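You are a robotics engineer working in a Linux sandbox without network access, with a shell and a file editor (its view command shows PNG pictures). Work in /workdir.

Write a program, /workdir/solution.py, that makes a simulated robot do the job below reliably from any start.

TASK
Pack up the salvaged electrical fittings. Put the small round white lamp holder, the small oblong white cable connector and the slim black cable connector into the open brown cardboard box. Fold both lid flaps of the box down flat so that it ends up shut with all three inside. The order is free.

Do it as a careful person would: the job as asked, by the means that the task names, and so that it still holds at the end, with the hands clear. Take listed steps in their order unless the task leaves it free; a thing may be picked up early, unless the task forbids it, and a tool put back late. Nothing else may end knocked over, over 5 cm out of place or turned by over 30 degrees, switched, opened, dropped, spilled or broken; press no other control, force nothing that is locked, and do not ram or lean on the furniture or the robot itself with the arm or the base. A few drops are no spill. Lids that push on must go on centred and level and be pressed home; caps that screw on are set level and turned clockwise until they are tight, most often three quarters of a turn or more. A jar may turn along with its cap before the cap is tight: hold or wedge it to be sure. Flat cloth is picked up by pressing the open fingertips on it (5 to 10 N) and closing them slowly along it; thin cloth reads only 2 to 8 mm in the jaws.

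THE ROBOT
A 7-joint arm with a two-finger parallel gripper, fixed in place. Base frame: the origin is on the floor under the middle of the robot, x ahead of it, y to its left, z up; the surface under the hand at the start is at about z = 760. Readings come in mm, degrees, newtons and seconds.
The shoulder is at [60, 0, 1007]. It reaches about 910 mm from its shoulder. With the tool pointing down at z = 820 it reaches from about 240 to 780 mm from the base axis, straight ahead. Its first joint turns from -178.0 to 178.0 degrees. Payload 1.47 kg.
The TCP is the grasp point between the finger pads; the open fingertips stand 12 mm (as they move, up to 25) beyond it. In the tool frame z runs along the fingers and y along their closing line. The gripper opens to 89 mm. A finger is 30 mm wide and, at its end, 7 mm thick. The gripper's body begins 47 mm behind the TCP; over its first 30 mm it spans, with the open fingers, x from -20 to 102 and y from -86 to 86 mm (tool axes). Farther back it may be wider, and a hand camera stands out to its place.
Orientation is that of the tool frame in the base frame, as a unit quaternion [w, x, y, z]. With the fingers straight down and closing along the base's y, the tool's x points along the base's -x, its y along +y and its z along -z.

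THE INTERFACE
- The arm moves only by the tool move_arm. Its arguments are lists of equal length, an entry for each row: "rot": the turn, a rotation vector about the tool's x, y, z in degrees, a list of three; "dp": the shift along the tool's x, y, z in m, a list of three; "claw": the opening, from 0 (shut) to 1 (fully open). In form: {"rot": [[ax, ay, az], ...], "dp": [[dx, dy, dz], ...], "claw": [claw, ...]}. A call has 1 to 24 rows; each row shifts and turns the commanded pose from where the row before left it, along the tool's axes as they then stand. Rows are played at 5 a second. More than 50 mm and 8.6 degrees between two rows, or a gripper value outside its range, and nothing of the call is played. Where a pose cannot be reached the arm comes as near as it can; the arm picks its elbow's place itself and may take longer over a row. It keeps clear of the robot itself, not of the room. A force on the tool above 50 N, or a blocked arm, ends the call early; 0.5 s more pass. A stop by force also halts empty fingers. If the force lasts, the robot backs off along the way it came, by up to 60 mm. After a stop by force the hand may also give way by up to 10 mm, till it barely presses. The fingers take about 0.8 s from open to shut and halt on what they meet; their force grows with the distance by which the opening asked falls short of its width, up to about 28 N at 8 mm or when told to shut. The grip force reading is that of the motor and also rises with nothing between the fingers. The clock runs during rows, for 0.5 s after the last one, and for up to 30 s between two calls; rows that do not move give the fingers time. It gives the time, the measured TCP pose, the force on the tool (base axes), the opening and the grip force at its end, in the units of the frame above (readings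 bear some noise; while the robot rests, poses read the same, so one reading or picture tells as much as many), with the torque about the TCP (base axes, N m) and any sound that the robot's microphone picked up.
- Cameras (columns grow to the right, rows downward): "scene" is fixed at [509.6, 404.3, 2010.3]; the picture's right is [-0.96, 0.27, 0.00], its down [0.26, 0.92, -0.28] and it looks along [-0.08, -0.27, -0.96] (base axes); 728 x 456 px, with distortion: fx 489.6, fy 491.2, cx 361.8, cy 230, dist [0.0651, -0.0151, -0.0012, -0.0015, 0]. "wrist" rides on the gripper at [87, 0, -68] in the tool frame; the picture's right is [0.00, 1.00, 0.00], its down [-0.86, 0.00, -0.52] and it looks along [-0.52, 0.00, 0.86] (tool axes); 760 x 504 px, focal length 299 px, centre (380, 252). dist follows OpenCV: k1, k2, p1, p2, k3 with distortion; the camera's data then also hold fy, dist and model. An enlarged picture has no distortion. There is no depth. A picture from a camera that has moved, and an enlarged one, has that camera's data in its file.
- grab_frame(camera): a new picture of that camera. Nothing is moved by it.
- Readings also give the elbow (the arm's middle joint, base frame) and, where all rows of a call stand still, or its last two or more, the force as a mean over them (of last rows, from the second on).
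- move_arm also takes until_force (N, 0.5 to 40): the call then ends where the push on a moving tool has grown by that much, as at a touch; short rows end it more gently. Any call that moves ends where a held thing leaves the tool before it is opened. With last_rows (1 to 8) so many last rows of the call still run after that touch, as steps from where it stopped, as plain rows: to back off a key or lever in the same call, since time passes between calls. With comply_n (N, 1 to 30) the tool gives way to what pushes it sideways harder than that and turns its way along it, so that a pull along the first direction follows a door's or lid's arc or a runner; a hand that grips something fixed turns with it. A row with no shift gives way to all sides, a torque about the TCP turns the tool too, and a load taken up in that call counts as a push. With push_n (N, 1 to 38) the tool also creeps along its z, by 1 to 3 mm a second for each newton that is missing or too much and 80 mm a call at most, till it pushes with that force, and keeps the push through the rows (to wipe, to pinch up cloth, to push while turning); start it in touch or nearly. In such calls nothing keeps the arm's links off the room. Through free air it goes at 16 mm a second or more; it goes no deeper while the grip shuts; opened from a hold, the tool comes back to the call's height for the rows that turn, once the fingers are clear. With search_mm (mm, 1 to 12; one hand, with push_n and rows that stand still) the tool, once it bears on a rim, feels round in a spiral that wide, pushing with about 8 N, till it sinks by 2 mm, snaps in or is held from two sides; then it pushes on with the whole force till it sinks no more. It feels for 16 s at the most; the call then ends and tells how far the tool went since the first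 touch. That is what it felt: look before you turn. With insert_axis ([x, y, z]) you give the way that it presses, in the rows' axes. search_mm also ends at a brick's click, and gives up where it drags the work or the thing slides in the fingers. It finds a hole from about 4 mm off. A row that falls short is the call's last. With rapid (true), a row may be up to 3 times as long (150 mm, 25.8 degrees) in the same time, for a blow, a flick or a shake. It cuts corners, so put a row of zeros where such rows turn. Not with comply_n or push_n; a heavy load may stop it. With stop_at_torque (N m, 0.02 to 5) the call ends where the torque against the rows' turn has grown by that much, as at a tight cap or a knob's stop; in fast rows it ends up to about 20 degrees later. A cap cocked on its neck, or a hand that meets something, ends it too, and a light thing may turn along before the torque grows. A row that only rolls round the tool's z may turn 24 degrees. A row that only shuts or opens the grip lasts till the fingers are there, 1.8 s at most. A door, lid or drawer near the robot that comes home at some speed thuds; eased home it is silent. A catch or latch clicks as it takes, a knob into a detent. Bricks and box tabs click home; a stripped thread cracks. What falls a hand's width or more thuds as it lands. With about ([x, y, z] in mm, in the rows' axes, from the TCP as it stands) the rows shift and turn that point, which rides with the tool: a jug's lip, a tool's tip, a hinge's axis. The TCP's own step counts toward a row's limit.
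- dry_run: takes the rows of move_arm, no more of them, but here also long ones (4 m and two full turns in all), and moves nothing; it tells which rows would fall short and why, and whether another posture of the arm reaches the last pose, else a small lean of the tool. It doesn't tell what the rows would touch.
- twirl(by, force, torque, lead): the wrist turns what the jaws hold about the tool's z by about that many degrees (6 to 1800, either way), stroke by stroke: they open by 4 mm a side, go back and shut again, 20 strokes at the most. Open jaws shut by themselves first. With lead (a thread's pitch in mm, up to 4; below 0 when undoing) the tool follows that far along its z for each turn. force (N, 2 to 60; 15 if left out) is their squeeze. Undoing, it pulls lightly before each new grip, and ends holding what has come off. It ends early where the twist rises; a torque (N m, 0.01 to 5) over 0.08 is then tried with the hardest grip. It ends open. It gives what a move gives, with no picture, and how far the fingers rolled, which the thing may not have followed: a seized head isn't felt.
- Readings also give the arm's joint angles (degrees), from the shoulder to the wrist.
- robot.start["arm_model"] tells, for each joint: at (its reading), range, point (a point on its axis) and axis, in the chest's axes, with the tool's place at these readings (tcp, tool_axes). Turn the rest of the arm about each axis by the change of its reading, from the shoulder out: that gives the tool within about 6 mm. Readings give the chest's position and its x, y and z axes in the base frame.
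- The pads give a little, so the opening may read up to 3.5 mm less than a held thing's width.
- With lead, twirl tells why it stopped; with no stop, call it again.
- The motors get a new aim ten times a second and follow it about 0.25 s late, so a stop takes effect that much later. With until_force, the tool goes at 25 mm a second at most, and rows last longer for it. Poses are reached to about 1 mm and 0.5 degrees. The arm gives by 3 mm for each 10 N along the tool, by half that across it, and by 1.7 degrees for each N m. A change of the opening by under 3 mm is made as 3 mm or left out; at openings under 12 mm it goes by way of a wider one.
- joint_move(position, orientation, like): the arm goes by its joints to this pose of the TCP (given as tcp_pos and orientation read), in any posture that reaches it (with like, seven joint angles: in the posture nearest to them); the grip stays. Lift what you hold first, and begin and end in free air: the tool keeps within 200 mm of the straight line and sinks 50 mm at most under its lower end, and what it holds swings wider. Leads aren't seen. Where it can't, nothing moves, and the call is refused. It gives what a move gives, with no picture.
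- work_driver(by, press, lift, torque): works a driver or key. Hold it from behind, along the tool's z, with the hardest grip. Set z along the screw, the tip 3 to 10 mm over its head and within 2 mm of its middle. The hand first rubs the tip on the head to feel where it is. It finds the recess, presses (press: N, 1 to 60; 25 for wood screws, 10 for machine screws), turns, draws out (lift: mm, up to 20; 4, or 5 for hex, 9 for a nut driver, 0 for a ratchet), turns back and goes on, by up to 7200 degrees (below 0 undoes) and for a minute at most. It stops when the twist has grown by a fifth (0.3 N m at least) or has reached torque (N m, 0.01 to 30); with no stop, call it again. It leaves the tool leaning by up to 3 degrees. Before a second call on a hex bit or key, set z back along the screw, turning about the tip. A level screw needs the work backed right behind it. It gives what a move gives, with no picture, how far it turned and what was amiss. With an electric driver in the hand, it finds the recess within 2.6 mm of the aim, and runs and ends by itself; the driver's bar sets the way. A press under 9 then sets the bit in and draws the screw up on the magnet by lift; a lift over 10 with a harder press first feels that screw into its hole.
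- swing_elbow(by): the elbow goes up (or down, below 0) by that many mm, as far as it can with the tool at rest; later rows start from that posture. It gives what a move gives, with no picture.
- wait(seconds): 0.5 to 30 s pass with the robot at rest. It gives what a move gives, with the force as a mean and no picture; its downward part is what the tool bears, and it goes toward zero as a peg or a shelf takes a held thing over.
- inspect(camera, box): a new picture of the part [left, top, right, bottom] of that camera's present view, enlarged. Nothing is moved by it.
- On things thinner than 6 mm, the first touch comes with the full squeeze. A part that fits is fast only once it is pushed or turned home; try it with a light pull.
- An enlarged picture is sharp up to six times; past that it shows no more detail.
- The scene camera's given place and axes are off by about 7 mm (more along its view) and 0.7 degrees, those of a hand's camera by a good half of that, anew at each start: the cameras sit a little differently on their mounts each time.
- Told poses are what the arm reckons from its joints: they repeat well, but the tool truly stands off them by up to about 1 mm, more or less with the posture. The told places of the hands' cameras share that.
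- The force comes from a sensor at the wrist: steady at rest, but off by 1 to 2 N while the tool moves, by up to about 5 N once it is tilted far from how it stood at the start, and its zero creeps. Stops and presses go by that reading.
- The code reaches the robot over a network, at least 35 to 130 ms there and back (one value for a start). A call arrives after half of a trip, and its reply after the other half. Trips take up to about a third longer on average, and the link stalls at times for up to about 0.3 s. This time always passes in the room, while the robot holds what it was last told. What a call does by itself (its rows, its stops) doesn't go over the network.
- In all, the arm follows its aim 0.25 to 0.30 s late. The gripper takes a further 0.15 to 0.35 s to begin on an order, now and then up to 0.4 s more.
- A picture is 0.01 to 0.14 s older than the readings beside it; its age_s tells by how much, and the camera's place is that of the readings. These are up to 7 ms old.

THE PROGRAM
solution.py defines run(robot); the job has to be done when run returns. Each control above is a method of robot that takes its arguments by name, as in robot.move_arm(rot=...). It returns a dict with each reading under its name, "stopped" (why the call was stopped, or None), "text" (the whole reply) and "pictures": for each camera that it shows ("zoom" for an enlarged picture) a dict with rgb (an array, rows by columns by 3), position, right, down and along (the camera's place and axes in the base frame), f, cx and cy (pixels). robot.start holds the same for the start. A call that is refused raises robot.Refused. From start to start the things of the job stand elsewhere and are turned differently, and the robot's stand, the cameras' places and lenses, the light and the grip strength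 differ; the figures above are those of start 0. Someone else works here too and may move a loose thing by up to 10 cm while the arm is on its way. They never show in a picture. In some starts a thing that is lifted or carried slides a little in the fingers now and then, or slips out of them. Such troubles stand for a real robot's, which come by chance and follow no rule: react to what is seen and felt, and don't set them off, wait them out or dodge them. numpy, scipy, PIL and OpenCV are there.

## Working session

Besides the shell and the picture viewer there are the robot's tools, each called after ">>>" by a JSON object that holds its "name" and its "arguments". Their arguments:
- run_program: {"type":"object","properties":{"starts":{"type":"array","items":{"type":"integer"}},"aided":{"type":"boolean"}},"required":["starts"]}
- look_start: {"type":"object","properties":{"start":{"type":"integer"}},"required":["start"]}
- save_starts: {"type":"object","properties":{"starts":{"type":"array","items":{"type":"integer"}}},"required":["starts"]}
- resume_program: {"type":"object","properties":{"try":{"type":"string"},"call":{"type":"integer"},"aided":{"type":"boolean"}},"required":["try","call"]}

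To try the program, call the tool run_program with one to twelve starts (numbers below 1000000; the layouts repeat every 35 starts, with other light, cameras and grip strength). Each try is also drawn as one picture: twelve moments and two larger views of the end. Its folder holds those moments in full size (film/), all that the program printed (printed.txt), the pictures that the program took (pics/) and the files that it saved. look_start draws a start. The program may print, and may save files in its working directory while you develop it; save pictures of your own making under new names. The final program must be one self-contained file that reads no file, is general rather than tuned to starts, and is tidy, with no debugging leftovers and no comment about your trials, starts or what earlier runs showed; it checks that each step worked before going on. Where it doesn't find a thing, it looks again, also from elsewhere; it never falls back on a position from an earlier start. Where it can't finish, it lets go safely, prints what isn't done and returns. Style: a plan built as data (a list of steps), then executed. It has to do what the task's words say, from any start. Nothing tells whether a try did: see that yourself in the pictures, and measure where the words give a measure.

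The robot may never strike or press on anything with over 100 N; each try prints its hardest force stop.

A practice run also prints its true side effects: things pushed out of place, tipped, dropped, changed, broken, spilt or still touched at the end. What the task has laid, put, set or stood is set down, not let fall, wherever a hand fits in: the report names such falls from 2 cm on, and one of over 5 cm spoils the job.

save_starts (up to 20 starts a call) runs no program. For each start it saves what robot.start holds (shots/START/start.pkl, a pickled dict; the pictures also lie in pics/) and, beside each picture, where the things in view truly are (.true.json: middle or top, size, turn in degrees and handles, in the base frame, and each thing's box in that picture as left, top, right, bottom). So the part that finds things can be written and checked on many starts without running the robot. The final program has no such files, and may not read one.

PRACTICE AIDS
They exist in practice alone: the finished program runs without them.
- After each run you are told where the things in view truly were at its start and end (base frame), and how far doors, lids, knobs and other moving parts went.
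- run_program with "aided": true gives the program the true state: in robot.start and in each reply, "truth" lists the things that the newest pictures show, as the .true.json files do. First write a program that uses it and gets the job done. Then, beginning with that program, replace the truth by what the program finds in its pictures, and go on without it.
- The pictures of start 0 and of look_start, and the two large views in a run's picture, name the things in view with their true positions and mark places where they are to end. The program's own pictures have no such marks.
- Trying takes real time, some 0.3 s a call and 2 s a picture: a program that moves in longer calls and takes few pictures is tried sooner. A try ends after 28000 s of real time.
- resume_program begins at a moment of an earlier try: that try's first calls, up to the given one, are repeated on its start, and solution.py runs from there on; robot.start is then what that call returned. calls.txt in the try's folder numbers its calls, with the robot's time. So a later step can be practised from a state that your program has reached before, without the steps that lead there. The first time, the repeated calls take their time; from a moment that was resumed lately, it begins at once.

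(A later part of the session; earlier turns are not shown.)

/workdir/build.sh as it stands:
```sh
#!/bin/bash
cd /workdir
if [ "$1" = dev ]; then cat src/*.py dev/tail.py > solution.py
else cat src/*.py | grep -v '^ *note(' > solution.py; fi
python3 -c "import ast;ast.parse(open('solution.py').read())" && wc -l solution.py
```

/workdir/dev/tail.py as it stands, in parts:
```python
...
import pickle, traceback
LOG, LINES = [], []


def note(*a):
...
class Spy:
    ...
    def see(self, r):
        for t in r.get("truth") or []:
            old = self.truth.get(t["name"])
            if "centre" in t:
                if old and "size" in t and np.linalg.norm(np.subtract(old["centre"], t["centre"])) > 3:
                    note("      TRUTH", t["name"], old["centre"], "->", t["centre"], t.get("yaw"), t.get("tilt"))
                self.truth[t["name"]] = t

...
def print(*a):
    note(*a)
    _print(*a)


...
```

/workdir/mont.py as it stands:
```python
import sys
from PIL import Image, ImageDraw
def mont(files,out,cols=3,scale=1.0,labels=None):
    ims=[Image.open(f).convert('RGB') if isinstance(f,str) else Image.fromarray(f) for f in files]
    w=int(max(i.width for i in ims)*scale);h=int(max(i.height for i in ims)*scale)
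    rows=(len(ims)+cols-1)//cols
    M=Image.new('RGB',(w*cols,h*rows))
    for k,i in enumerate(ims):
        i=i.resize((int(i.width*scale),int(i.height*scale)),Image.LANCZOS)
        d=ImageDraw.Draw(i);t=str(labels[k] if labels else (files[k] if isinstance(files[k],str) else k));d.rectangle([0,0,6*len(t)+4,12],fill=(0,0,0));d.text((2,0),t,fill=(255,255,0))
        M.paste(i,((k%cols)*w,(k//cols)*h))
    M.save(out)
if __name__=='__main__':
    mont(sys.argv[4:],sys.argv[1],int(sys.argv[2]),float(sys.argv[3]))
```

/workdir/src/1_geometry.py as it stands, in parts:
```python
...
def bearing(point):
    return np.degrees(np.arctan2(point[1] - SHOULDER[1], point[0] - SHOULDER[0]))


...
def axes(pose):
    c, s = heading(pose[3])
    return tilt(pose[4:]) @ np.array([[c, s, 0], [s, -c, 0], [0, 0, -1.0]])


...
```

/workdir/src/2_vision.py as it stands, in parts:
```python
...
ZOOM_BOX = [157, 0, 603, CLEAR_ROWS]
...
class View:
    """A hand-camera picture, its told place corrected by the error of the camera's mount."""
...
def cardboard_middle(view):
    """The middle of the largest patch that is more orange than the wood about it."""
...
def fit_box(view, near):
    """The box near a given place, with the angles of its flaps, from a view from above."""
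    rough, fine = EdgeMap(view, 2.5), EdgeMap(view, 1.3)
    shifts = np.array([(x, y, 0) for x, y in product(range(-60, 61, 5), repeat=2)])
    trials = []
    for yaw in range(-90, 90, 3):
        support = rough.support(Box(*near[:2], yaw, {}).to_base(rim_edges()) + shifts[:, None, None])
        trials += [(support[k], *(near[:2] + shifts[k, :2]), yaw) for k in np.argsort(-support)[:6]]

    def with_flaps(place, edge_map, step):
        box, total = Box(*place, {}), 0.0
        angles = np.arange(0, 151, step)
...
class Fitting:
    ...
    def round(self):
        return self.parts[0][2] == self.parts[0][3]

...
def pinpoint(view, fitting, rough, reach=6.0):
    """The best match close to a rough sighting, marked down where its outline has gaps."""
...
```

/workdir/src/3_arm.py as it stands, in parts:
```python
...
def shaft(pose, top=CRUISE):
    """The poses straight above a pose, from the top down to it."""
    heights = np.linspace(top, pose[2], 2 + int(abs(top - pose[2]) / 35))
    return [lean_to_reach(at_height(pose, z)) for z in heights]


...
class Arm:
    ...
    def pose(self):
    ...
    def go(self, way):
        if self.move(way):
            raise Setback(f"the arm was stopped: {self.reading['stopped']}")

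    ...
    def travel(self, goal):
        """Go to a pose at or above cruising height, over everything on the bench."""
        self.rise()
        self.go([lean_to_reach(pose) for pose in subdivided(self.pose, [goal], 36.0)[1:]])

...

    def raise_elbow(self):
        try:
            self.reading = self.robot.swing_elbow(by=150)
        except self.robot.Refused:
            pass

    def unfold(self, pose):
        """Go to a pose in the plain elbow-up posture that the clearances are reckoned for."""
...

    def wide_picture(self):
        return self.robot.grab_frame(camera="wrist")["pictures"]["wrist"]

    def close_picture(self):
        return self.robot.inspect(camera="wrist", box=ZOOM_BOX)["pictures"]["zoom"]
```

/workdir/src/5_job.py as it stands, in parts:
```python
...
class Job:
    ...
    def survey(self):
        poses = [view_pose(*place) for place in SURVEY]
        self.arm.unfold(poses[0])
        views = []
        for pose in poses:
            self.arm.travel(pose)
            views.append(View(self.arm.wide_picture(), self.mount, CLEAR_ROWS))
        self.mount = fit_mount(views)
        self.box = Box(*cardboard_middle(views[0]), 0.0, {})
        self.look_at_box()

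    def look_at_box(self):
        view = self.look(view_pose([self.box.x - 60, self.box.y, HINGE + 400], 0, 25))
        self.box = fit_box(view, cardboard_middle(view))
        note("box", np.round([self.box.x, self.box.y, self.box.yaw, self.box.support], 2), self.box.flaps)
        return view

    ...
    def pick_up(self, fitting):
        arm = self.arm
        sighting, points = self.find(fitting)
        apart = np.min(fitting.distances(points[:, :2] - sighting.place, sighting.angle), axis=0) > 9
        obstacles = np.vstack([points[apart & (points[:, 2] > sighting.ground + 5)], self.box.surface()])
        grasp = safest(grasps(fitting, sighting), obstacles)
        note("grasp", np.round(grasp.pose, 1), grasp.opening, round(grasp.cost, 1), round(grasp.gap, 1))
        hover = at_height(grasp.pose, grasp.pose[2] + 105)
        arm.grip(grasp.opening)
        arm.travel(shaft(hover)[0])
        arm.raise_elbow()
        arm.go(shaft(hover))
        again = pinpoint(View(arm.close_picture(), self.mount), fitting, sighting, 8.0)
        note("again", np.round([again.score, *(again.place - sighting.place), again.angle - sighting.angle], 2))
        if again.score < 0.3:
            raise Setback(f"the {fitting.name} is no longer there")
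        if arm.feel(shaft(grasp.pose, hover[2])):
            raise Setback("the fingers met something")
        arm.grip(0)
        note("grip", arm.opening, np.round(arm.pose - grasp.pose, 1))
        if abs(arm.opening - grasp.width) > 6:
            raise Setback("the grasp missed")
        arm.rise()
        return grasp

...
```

View /workdir/runs/009_start0/film.png

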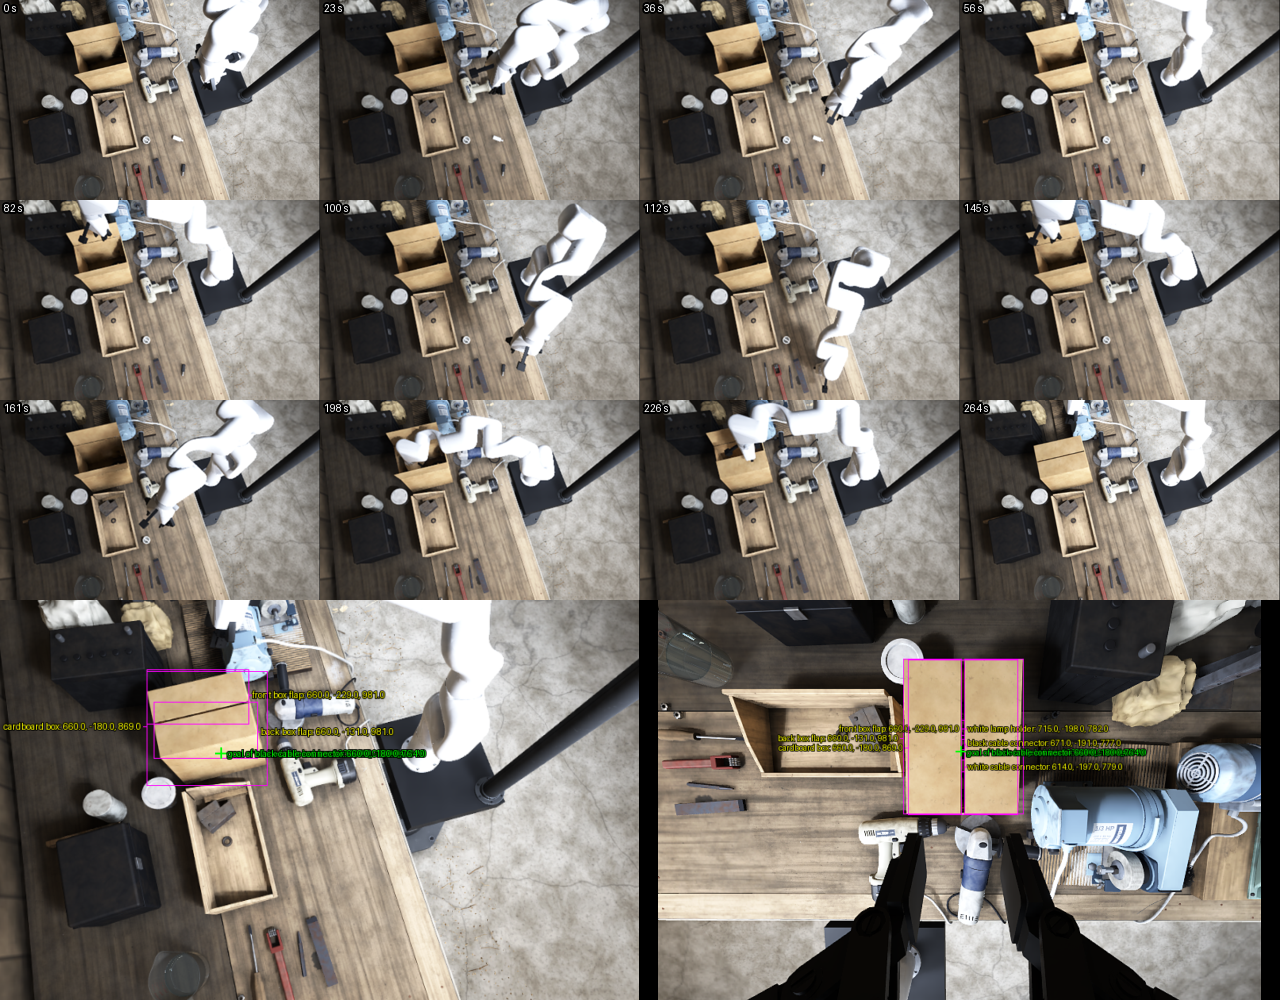

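```bash
cd /workdir; ls runs/009_start0; cut -c1-190 runs/009_start0/trace.txt | head -150
```

```text
calls.txt
film
film.png
log.pkl
pics
printed.txt
solution.py
trace.txt
    #1 joint_move 0  3.5 [419.7, -0.2, 1231.8] w 88.7 f [-0.1, 0.3, 0.3] J [0, -36, 0, 114, 0, 77, 0]  
    #2 move_arm 1  4.3 [419.8, 0.0, 1231.6] w 88.7 f [-0.1, 0.2, -0.1] J [0, -36, 0, 114, 0, 78, 0]  
    #3 grab_frame pic 0
    #4 move_arm 9  6.8 [420.9, 299.6, 1231.6] w 88.7 f [-0.2, 0.4, 0.1] J [1, -15, 38, 93, -6, 80, 40]  
    #5 grab_frame pic 1
    #6 move_arm 14  10.3 [443.2, 175.2, 1150.2] w 88.7 f [-0.3, 0.6, 0.4] J [10, -11, 9, 99, 10, 90, -82]  
    #7 grab_frame pic 2
    #8 move_arm 22  15.5 [391.9, 316.4, 1150.0] w 88.7 f [-0.3, -0.1, -0.7] J [13, 1, 35, 86, -8, 96, 108]  
    #9 grab_frame pic 3
    #10 move_arm 15  20.0 [516.7, -165.3, 1281.7] w 88.7 f [-0.2, -0.2, -0.2] J [0, -8, -22, 81, 6, 83, -22]  
    #11 inspect pic 4
box [ 6.6123e+02 -1.7750e+02  3.0000e-01  6.5000e-01] {1: 100.0, -1: 100.0}
    #12 move_arm 10  23.1 [389.4, 130.7, 1237.7] w 88.7 f [-0.4, 0.4, 0.8] J [7, -31, 12, 105, 0, 88, 19]  
    #13 inspect pic 5
    #14 move_arm 9  26.6 [388.4, 419.4, 1237.7] w 88.7 f [-0.1, -0.4, 0.8] J [25, 16, 48, 60, -29, 101, 63]  
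    #15 inspect pic 6
leads [[0.88, 373.5, 315.5], [0.8, 372.0, 316.5], [0.41, 444.5, 62.5], [0.39, 460.0, 36.0]]
    #16 move_arm 8  29.9 [315.5, 186.7, 1137.9] w 88.7 f [-0.8, 0.3, -0.1] J [19, -46, 8, 131, 12, 77, -20]  
    #17 inspect pic 7
    #18 move_arm 3  31.3 [245.2, 257.2, 1138.2] w 88.7 f [0.2, 0.5, 0.0] J [21, -49, 20, 131, 18, 79, -9]  
    #19 inspect pic 8
    #20 move_arm 2  32.6 [316.6, 258.0, 1138.3] w 88.7 f [-0.1, 0.7, -0.2] J [18, -38, 18, 126, 15, 74, -13]  
    #21 inspect pic 9
  seen [  0.84 374.   316.5  144.  ] [10. 13.] 54 [-1. -0.] 228
grasp [371.6 318.3 788.  -36.    0.    0. ] 46 0.9 15.0
    #22 move_arm 3  35.8 [316.5, 257.9, 1138.3] w 46.4 f [-0.2, 0.4, -0.4] J [18, -38, 18, 126, 15, 74, -13]  
    #23 move_arm 12  38.8 [371.6, 318.3, 1145.0] w 46.4 f [-0.7, 0.3, 0.3] J [-1, -6, 43, 93, 4, 92, 78]  
    #24 swing_elbow 0  39.7 [371.7, 317.8, 1145.2] w 46.4 f [-0.4, 0.3, 0.0] J [-1, -6, 43, 92, 4, 92, 78]  {'out of reach, approached as far as the arm can': 'row 1'}
    #25 move_arm 9  42.1 [370.3, 319.5, 893.0] w 46.4 f [-0.5, -0.2, 0.3] J [1, 1, 45, 129, -1, 50, 83]  
    #26 inspect pic 10
again [ 0.76  1.   -1.    0.  ]
    #27 move_arm 5 F 47.3 [372.3, 317.7, 788.1] w 46.4 f [-0.6, 0.1, 0.4] J [4, 18, 41, 133, -20, 35, 96]  
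    #28 move_arm 3  49.1 [372.1, 317.5, 787.8] w 21.9 f [-0.6, -0.1, 0.3] J [4, 18, 41, 133, -20, 35, 96]  
grip 21.9 [ 0.5 -0.8 -0.2 -0.   0.1 -0.1]
      TRUTH white cable connector [371.0, 318.0, 769.0] -> [373.0, 316.0, 1126.0] -126.0 0
    #29 move_arm 11  51.9 [373.2, 315.9, 1145.1] w 21.9 f [0.0, 0.4, -0.3] J [-1, -6, 43, 92, 4, 92, 78]  
      TRUTH white cable connector [373.0, 316.0, 1126.0] -> [555.0, -181.0, 1262.0] -90.0 25
    #30 move_arm 16  55.9 [548.8, -179.3, 1280.3] w 21.9 f [-0.3, 0.0, -0.2] J [-18, -1, -7, 74, 10, 84, -24]  
    #31 inspect pic 11
box [ 6.6156e+02 -1.7713e+02  3.6000e-01  6.6000e-01] {1: 100.0, -1: 101.0}
      TRUTH white cable connector [555.0, -180.0, 1262.0] -> [616.0, -198.0, 1126.0] -45.0 3
      TRUTH spare grinding disc [600.0, -190.0, 767.0] -> [720.0, -170.0, 767.0] 26.0 0
    #32 move_arm 7  58.6 [616.8, -194.5, 1145.5] w 21.9 f [0.2, 0.4, 0.0] J [-18, 28, -3, 50, 2, 100, -65]  
      TRUTH spare grinding disc [720.0, -170.0, 767.0] -> [600.0, -190.0, 767.0] 6.0 0
      TRUTH spare grinding disc [600.0, -190.0, 767.0] -> [720.0, -170.0, 767.0] 26.0 0
    #33 swing_elbow 0  59.5 [616.9, -194.5, 1144.9] w 21.9 f [-0.5, 0.3, -0.2] J [-18, 28, -3, 50, 2, 100, -65]  {'out of reach, approached as far as the arm can': 'row 1'}
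      TRUTH white cable connector [616.0, -198.0, 1126.0] -> [618.0, -199.0, 791.0] -45.0 1
      TRUTH spare grinding disc [720.0, -170.0, 767.0] -> [600.0, -190.0, 767.0] 6.0 0
      TRUTH spare grinding disc [600.0, -190.0, 767.0] -> [720.0, -170.0, 767.0] 26.0 0
    #34 move_arm 11 F 73.7 [619.6, -196.3, 809.9] w 21.9 f [-0.6, -0.4, 0.0] J [-17, 34, -2, 97, 1, 49, -65]  
      TRUTH white cable connector [618.0, -199.0, 791.0] -> [616.0, -198.0, 779.0] -44.0 0
      TRUTH spare grinding disc [720.0, -170.0, 767.0] -> [600.0, -190.0, 767.0] 6.0 0
      TRUTH spare grinding disc [600.0, -190.0, 767.0] -> [720.0, -170.0, 767.0] 26.0 0
    #35 move_arm 14 F 76.8 [617.7, -195.6, 798.0] w 21.9 f [-0.4, 0.2, 0.6] J [-18, 35, -2, 98, 2, 48, -66] stopped in row 13: the force on the tool changed by as much as was asked; the comm
down True [ 0.  -0.2 10.   0.3 -0.1  0.2] 21.9 [-0.4, 0.2, 0.6] [258.8, -65.9, 1217.9]
      TRUTH spare grinding disc [720.0, -170.0, 767.0] -> [600.0, -190.0, 767.0] 6.0 0
      TRUTH spare grinding disc [600.0, -190.0, 767.0] -> [720.0, -170.0, 767.0] 26.0 0
    #36 move_arm 3  78.6 [617.7, -195.6, 798.0] w 32.0 f [-0.4, 0.2, 0.3] J [-18, 35, -2, 98, 2, 48, -66]  
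      TRUTH spare grinding disc [720.0, -170.0, 767.0] -> [600.0, -190.0, 767.0] 6.0 0
      TRUTH spare grinding disc [600.0, -190.0, 767.0] -> [720.0, -170.0, 767.0] 26.0 0
    #37 move_arm 11  81.6 [616.9, -194.3, 1145.7] w 32.0 f [0.0, 0.1, 0.3] J [-18, 27, -2, 51, 1, 98, -65]  
    #38 move_arm 7  83.8 [551.8, -177.9, 1281.7] w 32.0 f [-0.4, 0.2, -0.1] J [-19, 0, -6, 72, 10, 85, -24]  
    #39 inspect pic 12
box [ 6.620e+02 -1.285e+02 -7.000e-02  5.400e-01] {1: 70.0, -1: 0.0}
    #40 move_arm 10  87.1 [388.4, 130.2, 1236.6] w 32.0 f [-0.5, 0.4, -0.9] J [-8, -33, 20, 105, 7, 88, 12]  
    #41 inspect pic 13
    #42 move_arm 9  90.9 [388.4, 419.9, 1238.6] w 32.0 f [-0.5, 0.3, 0.1] J [16, 21, 64, 59, -38, 105, 66]  
    #43 inspect pic 14
leads [[0.65, 385.0, 476.5], [0.53, 278.5, -14.5], [0.37, 522.0, 395.5], [0.37, 326.0, -272.5]]
    #44 move_arm 8  94.5 [352.0, 339.4, 1138.6] w 32.0 f [-0.2, 0.3, -0.3] J [-3, -27, 39, 113, 24, 72, -25]  
    #45 inspect pic 15
    #46 move_arm 3  95.7 [269.5, 395.8, 1138.7] w 32.0 f [-0.6, 0.2, -0.3] J [0, -32, 46, 113, 27, 74, -15]  
    #47 inspect pic 16
    #48 move_arm 2  97.0 [339.5, 408.7, 1138.6] w 32.0 f [-0.1, 0.1, 0.3] J [-7, -19, 52, 105, 20, 69, -14]  
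    #49 inspect pic 17
  seen [  0.71 384.5  477.    69.  ] [10. 12.] 49 [-1.  0.] 254
grasp [385.6 479.8 788.   69.    0.    0. ] 42 0.1 15.0
    #50 move_arm 3  99.8 [339.4, 408.7, 1138.6] w 42.0 f [-0.6, 0.1, 0.2] J [-7, -19, 52, 105, 20, 69, -14]  
    #51 move_arm 3  101.1 [386.1, 480.0, 1145.4] w 42.0 f [-0.7, -0.1, 0.5] J [27, 36, 59, 49, -32, 106, 1]  
    #52 swing_elbow 0  102.7 [385.3, 480.2, 1144.8] w 42.0 f [-1.0, 0.0, 0.2] J [51, 27, 9, 51, -4, 101, -11]  {'out of reach, approached as far as the arm can': 'row 1'}
      TRUTH nut [750.0, 535.0, 764.0] -> [770.0, 565.0, 764.0] -90.0 0
      TRUTH rusty bolt [675.0, 670.0, 768.0] -> [725.0, 675.0, 768.0] -99.0 2
    #53 move_arm 9  105.1 [386.4, 479.7, 893.2] w 42.0 f [0.0, 0.1, 0.4] J [48, 25, 10, 96, -5, 59, -10]  
      TRUTH rusty bolt [725.0, 675.0, 768.0] -> [675.0, 670.0, 768.0] -78.0 2
      TRUTH nut [770.0, 565.0, 764.0] -> [750.0, 535.0, 764.0] -65.0 0
      TRUTH nut [750.0, 535.0, 764.0] -> [770.0, 565.0, 764.0] -90.0 0
      TRUTH rusty bolt [675.0, 670.0, 768.0] -> [725.0, 675.0, 768.0] -99.0 2
    #54 inspect pic 18
again [0.82 0.   0.   0.  ]
      TRUTH rusty bolt [725.0, 675.0, 768.0] -> [675.0, 670.0, 768.0] -78.0 2
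      TRUTH nut [770.0, 565.0, 764.0] -> [750.0, 535.0, 764.0] -65.0 0
      TRUTH nut [750.0, 535.0, 764.0] -> [770.0, 565.0, 764.0] -90.0 0
      TRUTH rusty bolt [675.0, 670.0, 768.0] -> [725.0, 675.0, 768.0] -99.0 2
      TRUTH nut [770.0, 565.0, 764.0] -> [670.0, 820.0, 764.0] -40.0 0
    #55 move_arm 5 F 110.3 [385.2, 479.3, 787.4] w 42.0 f [0.0, 0.3, 0.1] J [48, 34, 9, 101, -7, 46, -8]  
      TRUTH rusty bolt [725.0, 675.0, 768.0] -> [675.0, 670.0, 768.0] -78.0 2
      TRUTH nut [670.0, 820.0, 764.0] -> [750.0, 535.0, 764.0] -65.0 0
      TRUTH nut [750.0, 535.0, 764.0] -> [770.0, 565.0, 764.0] -90.0 0
      TRUTH rusty bolt [675.0, 670.0, 768.0] -> [725.0, 675.0, 768.0] -99.0 2
      TRUTH nut [770.0, 565.0, 764.0] -> [670.0, 820.0, 764.0] -40.0 0
    #56 move_arm 3  112.1 [385.2, 479.3, 787.6] w 18.0 f [-0.1, 0.2, 0.1] J [48, 34, 9, 101, -7, 46, -8]  
grip 18.0 [-0.4 -0.5 -0.4 -0.2 -0.  -0.2]
      TRUTH black cable connector [389.0, 485.0, 767.0] -> [389.0, 484.0, 1125.0] 69.0 1
    #57 move_arm 11  115.1 [384.7, 477.8, 1144.9] w 18.0 f [-0.2, 0.4, -0.2] J [48, 27, 12, 52, -6, 101, -10]  
      TRUTH black cable connector [389.0, 484.0, 1125.0] -> [568.0, -129.0, 1267.0] 0.0 25
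    #58 move_arm 18  119.4 [552.7, -128.1, 1282.6] w 18.0 f [-0.6, 0.2, -0.7] J [15, -5, -30, 78, 4, 82, -16]  
    #59 inspect pic 19
box [ 6.6169e+02 -1.7705e+02  0.0000e+00  6.3000e-01] {1: 101.0, -1: 100.0}
      TRUTH black cable connector [568.0, -129.0, 1267.0] -> [673.0, -192.0, 1124.0] 45.0 11
      TRUTH spare grinding disc [720.0, -170.0, 767.0] -> [600.0, -190.0, 767.0] 6.0 0
    #60 move_arm 7  122.1 [664.6, -194.8, 1143.8] w 18.0 f [0.2, -0.1, -0.2] J [-2, 31, -29, 51, 16, 90, -69]  
      TRUTH spare grinding disc [600.0, -190.0, 767.0] -> [720.0, -170.0, 767.0] 26.0 0
      TRUTH spare grinding disc [720.0, -170.0, 767.0] -> [600.0, -190.0, 767.0] 6.0 0
    #61 swing_elbow 0  123.0 [664.5, -194.7, 1144.4] w 18.0 f [0.2, 0.2, -0.1] J [-3, 32, -29, 49, 16, 91, -69]  {'out of reach, approached as far as the arm can': 'row 1'}
      TRUTH black cable connector [673.0, -192.0, 1125.0] -> [671.0, -191.0, 789.0] 45.0 0
      TRUTH spare grinding disc [600.0, -190.0, 767.0] -> [720.0, -170.0, 767.0] 26.0 0
      TRUTH spare grinding disc [720.0, -170.0, 767.0] -> [600.0, -190.0, 767.0] 6.0 0
    #62 move_arm 11 F 137.3 [666.2, -194.8, 809.7] w 18.0 f [-0.2, 0.2, 0.0] J [1, 46, -27, 82, 22, 58, -75]  
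      TRUTH black cable connector [671.0, -191.0, 789.0] -> [671.0, -191.0, 777.0] 45.0 0
      TRUTH spare grinding disc [600.0, -190.0, 767.0] -> [720.0, -170.0, 767.0] 26.0 0
      TRUTH spare grinding disc [720.0, -170.0, 767.0] -> [600.0, -190.0, 767.0] 6.0 0
    #63 move_arm 13 F 140.0 [666.6, -194.7, 797.6] w 18.0 f [-0.7, 0.1, 0.9] J [1, 46, -26, 83, 22, 56, -76] stopped in row 11: the force on the tool changed by as much as was asked; the com
down True [ 0.9  0.3  9.6  0.3  0.1 -0.3] 18.0 [-0.7, 0.1, 0.9] [305.0, -17.1, 1174.8]
      TRUTH spare grinding disc [600.0, -190.0, 767.0] -> [720.0, -170.0, 767.0] 26.0 0
      TRUTH spare grinding disc [720.0, -170.0, 767.0] -> [600.0, -190.0, 767.0] 6.0 0
    #64 move_arm 3  141.6 [666.6, -194.8, 797.6] w 28.1 f [-0.5, 0.0, 0.3] J [1, 46, -26, 83, 22, 56, -76]  
      TRUTH spare grinding disc [600.0, -190.0, 767.0] -> [720.0, -170.0, 767.0] 26.0 0
      TRUTH spare grinding disc [720.0, -170.0, 767.0] -> [600.0, -190.0, 767.0] 6.0 0
    #65 move_arm 11  144.6 [665.8, -195.2, 1145.9] w 28.1 f [-0.5, 0.0, 0.3] J [-4, 32, -26, 48, 16, 91, -69]  
    #66 move_arm 7  146.7 [550.5, -176.7, 1280.5] w 28.1 f [-0.9, -0.1, 0.6] J [11, -1, -35, 73, 10, 84, -23]  
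    #67 inspect pic 20
box [ 6.6123e+02 -1.2877e+02 -1.2000e-01  5.4000e-01] {1: 70.0, -1: 0.0}
    #68 move_arm 10  149.8 [388.5, 130.3, 1237.3] w 28.1 f [-0.2, 0.3, -0.1] J [21, -30, 4, 105, -6, 88, 24]  
    #69 inspect pic 21
    #70 move_arm 9  152.4 [388.6, 419.9, 1239.0] w 28.1 f [-0.6, -0.1, 0.6] J [35, 14, 33, 60, -24, 100, 60]  
    #71 inspect pic 22
leads [[0.9, 542.5, 280.0], [0.81, 542.0, 280.0]]
    #72 move_arm 8  154.8 [454.1, 170.6, 1138.6] w 28.1 f [-0.5, 0.6, -0.1] J [17, -23, 4, 116, 5, 69, -11]  
    #73 inspect pic 23
    #74 move_arm 3  156.2 [403.7, 257.5, 1138.3] w 28.1 f [-0.4, 0.4, 0.2] J [20, -24, 14, 117, 5, 68, 3]  
    #75 inspect pic 24
    #76 move_arm 2  157.3 [473.0, 238.8, 1138.9] w 28.1 f [-0.5, 0.5, 0.3] J [18, -14, 10, 109, 3, 67, -2]  
    #77 inspect pic 25
  seen [  0.92 543.   280.5    0.  ] [20. 22.] 120 [-2. -0.] 284
grasp [538.3 277.8 790.8  30.   17.3  10. ] 65 5.0 13.7
    #78 move_arm 3  161.0 [472.6, 238.1, 1138.4] w 64.8 f [-0.5, 0.3, -0.2] J [18, -14, 10, 109, 3, 67, -2]  
    #79 move_arm 3  162.2 [537.6, 278.6, 1146.0] w 64.8 f [-0.1, 0.0, 0.1] J [18, -1, 12, 95, 0, 66, 0]  
    #80 swing_elbow 0  163.2 [537.5, 278.1, 1145.5] w 64.8 f [-0.3, 0.0, 0.0] J [18, -1, 12, 95, 0, 65, 0]  {'out of reach, approached as far as the arm can': 'row 1'}
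    #81 move_arm 9  165.6 [537.8, 277.9, 895.7] w 64.8 f [-0.2, 0.3, 0.4] J [19, 10, 12, 125, -4, 25, 3]  
    #82 inspect pic 26
```

```bash
cd /workdir; cat > dev/tools.py <<'E'
import pickle,glob,time,sys,os
sys.path.insert(0,'/workdir')
from mont import mont
exec(''.join(open(f).read() for f in sorted(glob.glob('/workdir/src/*.py'))))
def note(*a): pass
def load(run):
    L=pickle.load(open(glob.glob(f'/workdir/runs/{run}*/log.pkl')[0] if '/' not in run else run,'rb'))
    for l in L: l['pic']['rgb']=cv2.imdecode(l['pic']['rgb'],1)
    for l in L: l['view']=View(l['pic'],L[-1]['mount'])
    return L
def show(L,idx,cols=3,scale=0.6,out='viz/m.png'):
    mont([L[i]['pic']['rgb'] for i in idx],out,cols,scale,[str(i) for i in idx])
E
python3 - <<'E'
s=open('/workdir/dev/tail.py').read()
s=s.replace('''if old and "size" in t and np''','''if old and t["name"] in WATCH and np''').replace('LOG, LINES = [], []','LOG, LINES = [], []\nnp.set_printoptions(suppress=True, linewidth=200)\nWATCH = ("white lamp holder", "white cable connector", "black cable connector", "cardboard box", "wooden crate", "electric drill", "burred flat bar")')
open('/workdir/dev/tail.py','w').write(s)
E
grep -v TRUTH runs/009_start0/trace.txt | tail -n +112 | cut -c1-170 | head -60
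python3 - <<'E'
exec(open('/workdir/dev/tools.py').read())
L=load('009')
show(L,[4,10,11,12,18,20,26,28,31],3,0.65)
E
```

```text
    #89 swing_elbow 0  184.0 [713.2, -195.6, 1145.8] w 40.8 f [-0.4, -0.1, -0.1] J [-14, 32, -5, 49, 3, 79, -153]  {'out of reach, approached as far as the arm can': 'row
    #90 move_arm 11 F 198.2 [713.2, -194.2, 812.7] w 40.8 f [-0.1, -0.2, 0.0] J [-14, 53, -5, 63, 5, 64, -154]  
    #91 move_arm 13 F 200.3 [714.0, -194.7, 807.4] w 40.8 f [-0.5, 0.2, 0.8] J [-12, 53, -8, 64, 7, 63, -155] stopped in row 8: the force on the tool changed by as much a
down True [ 0.4  0.7 16.6 -0.1  0.2 -0.2] 40.8 [-0.5, 0.2, 0.8] [318.2, -62.0, 1140.9]
    #92 move_arm 3  201.9 [713.6, -195.2, 807.4] w 50.8 f [-0.5, 0.4, 0.2] J [-12, 53, -8, 64, 7, 63, -155]  
    #93 move_arm 11  204.8 [714.5, -194.9, 1144.0] w 50.8 f [-0.5, 0.1, -0.7] J [-14, 34, -6, 47, 4, 80, -153]  
    #94 move_arm 19  209.2 [552.0, -177.7, 1282.4] w 50.8 f [-0.4, -0.1, -0.3] J [-8, 0, -17, 73, 10, 84, -24]  
    #95 inspect pic 28
box [ 6.6144e+02 -1.2896e+02 -7.0000e-02  5.5000e-01] {1: 70.0, -1: 0.0}
    #96 move_arm 2  210.8 [550.9, -129.5, 1282.2] w 50.8 f [-0.5, -0.4, 0.0] J [-4, -4, -13, 78, 6, 82, -17]  
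    #97 inspect pic 29
box [ 6.6171e+02 -1.7700e+02  7.0000e-02  6.8000e-01] {1: 101.0, -1: 100.0}
    #98 move_arm 3  213.1 [551.2, -129.4, 1282.1] w 0.0 f [-0.2, 0.1, 0.1] J [-4, -4, -13, 78, 6, 82, -17]  
    #99 move_arm 5  214.8 [601.0, -36.5, 1145.9] w 0.0 f [-0.4, -0.3, 0.3] J [5, 17, -12, 66, 3, 97, -6]  
    #100 move_arm 4 F 219.3 [600.7, -35.4, 1050.6] w 0.0 f [-0.4, 0.1, 0.5] J [6, 13, -11, 87, 3, 80, -6]  
    #101 move_arm 16 F 225.7 [601.7, -146.5, 1018.1] w 0.0 f [-0.3, -0.1, 0.5] J [-2, 17, -15, 88, 4, 76, -18]  
    #102 move_arm 12 F 228.4 [602.0, -146.2, 1007.6] w 0.0 f [-0.6, 0.2, 1.1] J [-3, 17, -15, 89, 5, 74, -18] stopped in row 11: the force on the tool changed by as much 
fold True [ 6.0200e+02 -1.4620e+02  1.0076e+03  1.0000e-01  1.0000e-01  3.0000e-01] [-0.6, 0.2, 1.1]
    #103 move_arm 4  229.9 [602.0, -146.1, 1144.1] w 0.0 f [-0.2, 0.2, 0.1] J [-6, 23, -15, 58, 6, 100, -18]  
    #104 move_arm 5  231.5 [552.5, -176.5, 1281.9] w 0.0 f [-0.1, -0.2, 0.2] J [-8, 0, -16, 72, 10, 85, -23]  
    #105 inspect pic 30
box [ 6.6136e+02 -1.7607e+02  2.2000e-01  7.2000e-01] {1: 0.0, -1: 102.0}
    #106 move_arm 3  233.3 [552.3, -176.8, 1282.2] w 0.0 f [-0.2, 0.1, 0.3] J [-8, 0, -16, 72, 10, 85, -23]  
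    #107 move_arm 6  235.9 [601.9, -317.5, 1146.7] w 0.0 f [0.1, -0.5, 0.6] J [-20, 31, -20, 48, 11, 93, -35]  
    #108 move_arm 4 F 241.4 [601.9, -317.3, 1049.3] w 0.0 f [-0.3, 0.1, 0.6] J [-20, 36, -19, 54, 11, 92, -36]  
    #109 move_arm 16 F 247.7 [600.8, -207.9, 1018.6] w 0.0 f [-0.3, -0.1, 0.7] J [-7, 21, -18, 82, 6, 78, -25]  
    #110 move_arm 13 F 250.8 [601.8, -207.2, 1007.4] w 0.0 f [-0.4, 0.4, 1.0] J [-7, 22, -17, 83, 7, 76, -25] stopped in row 12: the force on the tool changed by as much 
fold True [ 6.0180e+02 -2.0720e+02  1.0074e+03 -1.0000e-01  1.0000e-01  2.0000e-01] [-0.4, 0.4, 1.0]
    #111 move_arm 4  252.2 [601.6, -206.4, 1144.1] w 0.0 f [-0.3, 0.3, -0.3] J [-11, 27, -17, 52, 8, 101, -25]  
    #112 move_arm 5  254.1 [551.2, -177.0, 1282.9] w 0.0 f [-0.8, -0.2, -0.4] J [-8, 0, -16, 73, 10, 84, -23]  
    #113 inspect pic 31
Setback (see that the box is shut): no cardboard in sight
    #114 move_arm 3  255.8 [551.3, -176.5, 1282.9] w 10.0 f [-0.4, -0.2, 0.0] J [-8, 0, -16, 73, 10, 84, -23]  
    #115 move_arm 1  256.7 [551.2, -176.6, 1281.5] w 10.0 f [-0.3, 0.4, 0.3] J [-8, 0, -16, 73, 10, 84, -23]  
    #116 inspect pic 32
Setback (see that the box is shut): no cardboard in sight
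    #117 move_arm 3  258.6 [551.3, -176.7, 1281.1] w 20.1 f [-0.5, 0.3, 0.0] J [-8, 0, -16, 73, 10, 84, -23]  
    #118 move_arm 1  259.4 [551.5, -175.5, 1281.1] w 20.1 f [-0.5, 0.2, 0.1] J [-8, 0, -16, 73, 10, 84, -23]  
    #119 inspect pic 33
Setback (see that the box is shut): no cardboard in sight
    #120 move_arm 3  261.1 [551.4, -175.6, 1281.2] w 29.9 f [-0.3, 0.3, 0.1] J [-8, 0, -16, 73, 10, 84, -23]  
    #121 move_arm 1  261.9 [551.2, -176.8, 1282.3] w 29.9 f [-0.2, 0.4, 0.2] J [-8, 0, -16, 73, 10, 84, -23]  
    #122 inspect pic 34
Setback (see that the box is shut): no cardboard in sight
    #123 move_arm 3  263.6 [551.2, -176.7, 1282.2] w 40.0 f [-0.2, 0.3, 0.3] J [-8, 0, -16, 73, 10, 84, -23]  
Not done: see that the box is shut
```

View /workdir/viz/m.png

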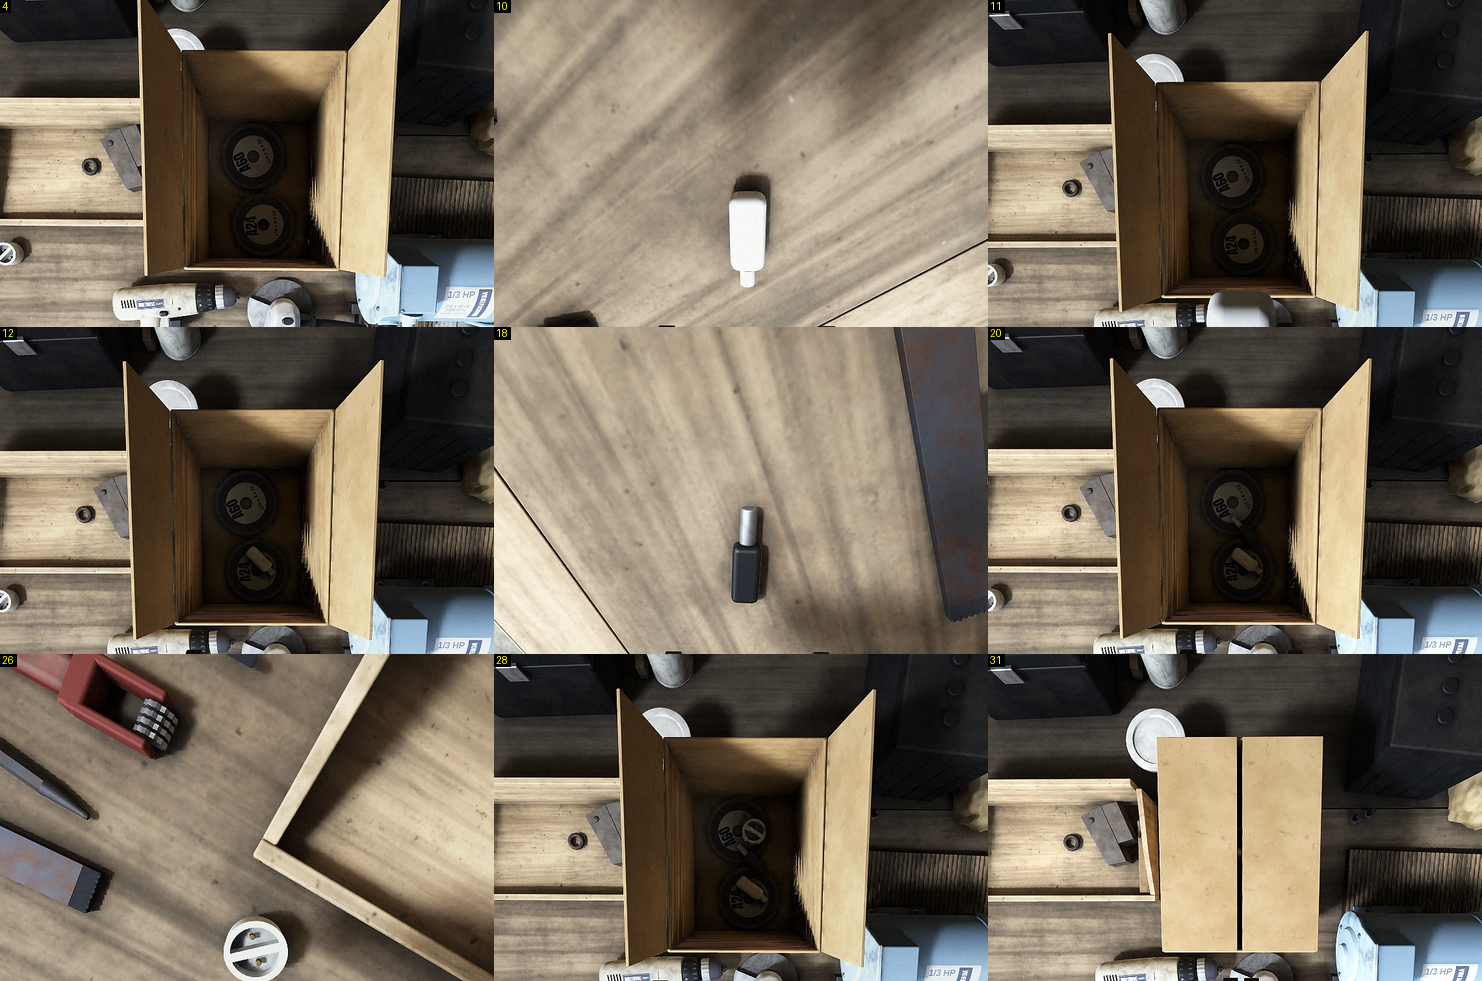

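```bash
cd /workdir; python3 - <<'E'
def sub(f,a,b):
    s=open(f).read(); assert s.count(a)==1,(f,a,s.count(a)); open(f,'w').write(s.replace(a,b))
sub('src/2_vision.py','range(-60, 61, 5)','range(-110, 111, 5)')
sub('src/5_job.py','fit_box(view, cardboard_middle(view))','fit_box(view, np.array([self.box.x, self.box.y]))')
s=open('src/3_arm.py').read()
a=s.index('    def raise_elbow'); b=s.index('    def wide_picture')
s=s[:a]+'''    def square_up(self, pose):
        """Go to a pose in the plain elbow-up posture that the clearances are reckoned for."""
        x, y, z, w = Rotation.from_matrix(axes(pose)).as_quat().tolist()
        try:
            self.reading = self.robot.joint_move(position=pose[:3].tolist(), orientation=[w, x, y, z],
                                                 like=[float(bearing(pose)), 0, 0, 90, 0, 100, 0])
        except self.robot.Refused:
            self.travel(pose)
            self.reading = self.robot.swing_elbow(by=150)

'''+s[b:]
s=s.replace('''    def close_picture(self):
        return self.robot.inspect(camera="wrist", box=ZOOM_BOX)''','''    def close_picture(self, top=0):
        left, _, right, rows = ZOOM_BOX
        return self.robot.inspect(camera="wrist", box=[left, top, right, top + rows])''')
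open('src/3_arm.py','w').write(s)
sub('src/5_job.py','self.arm.unfold(poses[0])','self.arm.square_up(poses[0])')
sub('src/5_job.py','''        arm.raise_elbow()
        arm.go(shaft(hover))
        again = pinpoint(View(arm.close_picture(), self.mount)''','''        arm.square_up(shaft(hover)[0])
        arm.go(shaft(hover))
        again = pinpoint(View(arm.close_picture(90), self.mount)''')
sub('src/5_job.py','arm.raise_elbow()','arm.square_up(shaft(low)[0])')
E
./build.sh dev
python3 - <<'E'
exec(open('/workdir/dev/tools.py').read())
L=load('009')
for i in (4,11,12,20,28,30,31):
    t=time.time(); b=fit_box(L[i]['view'],np.array([700.,-100])); print(i,np.round([b.x,b.y,b.yaw,b.support],2).tolist(),b.flaps,round(time.time()-t,1))
E
```

```text
924 solution.py
4 [661.23, -177.5, 0.3, 0.65] {1: 100.0, -1: 100.0} 1.2
11 [661.56, -177.13, 0.36, 0.66] {1: 100.0, -1: 101.0} 1.4
12 [662.07, -176.9, 0.32, 0.71] {1: 100.0, -1: 101.0} 1.3
20 [661.57, -177.1, 0.25, 0.7] {1: 100.0, -1: 101.0} 1.3
28 [661.75, -177.26, 0.31, 0.7] {1: 100.0, -1: 101.0} 1.2
30 [661.36, -176.07, 0.22, 0.72] {1: 0.0, -1: 102.0} 1.3
31 [661.43, -176.83, 0.18, 0.66] {1: 0.0, -1: 0.0} 1.3
```

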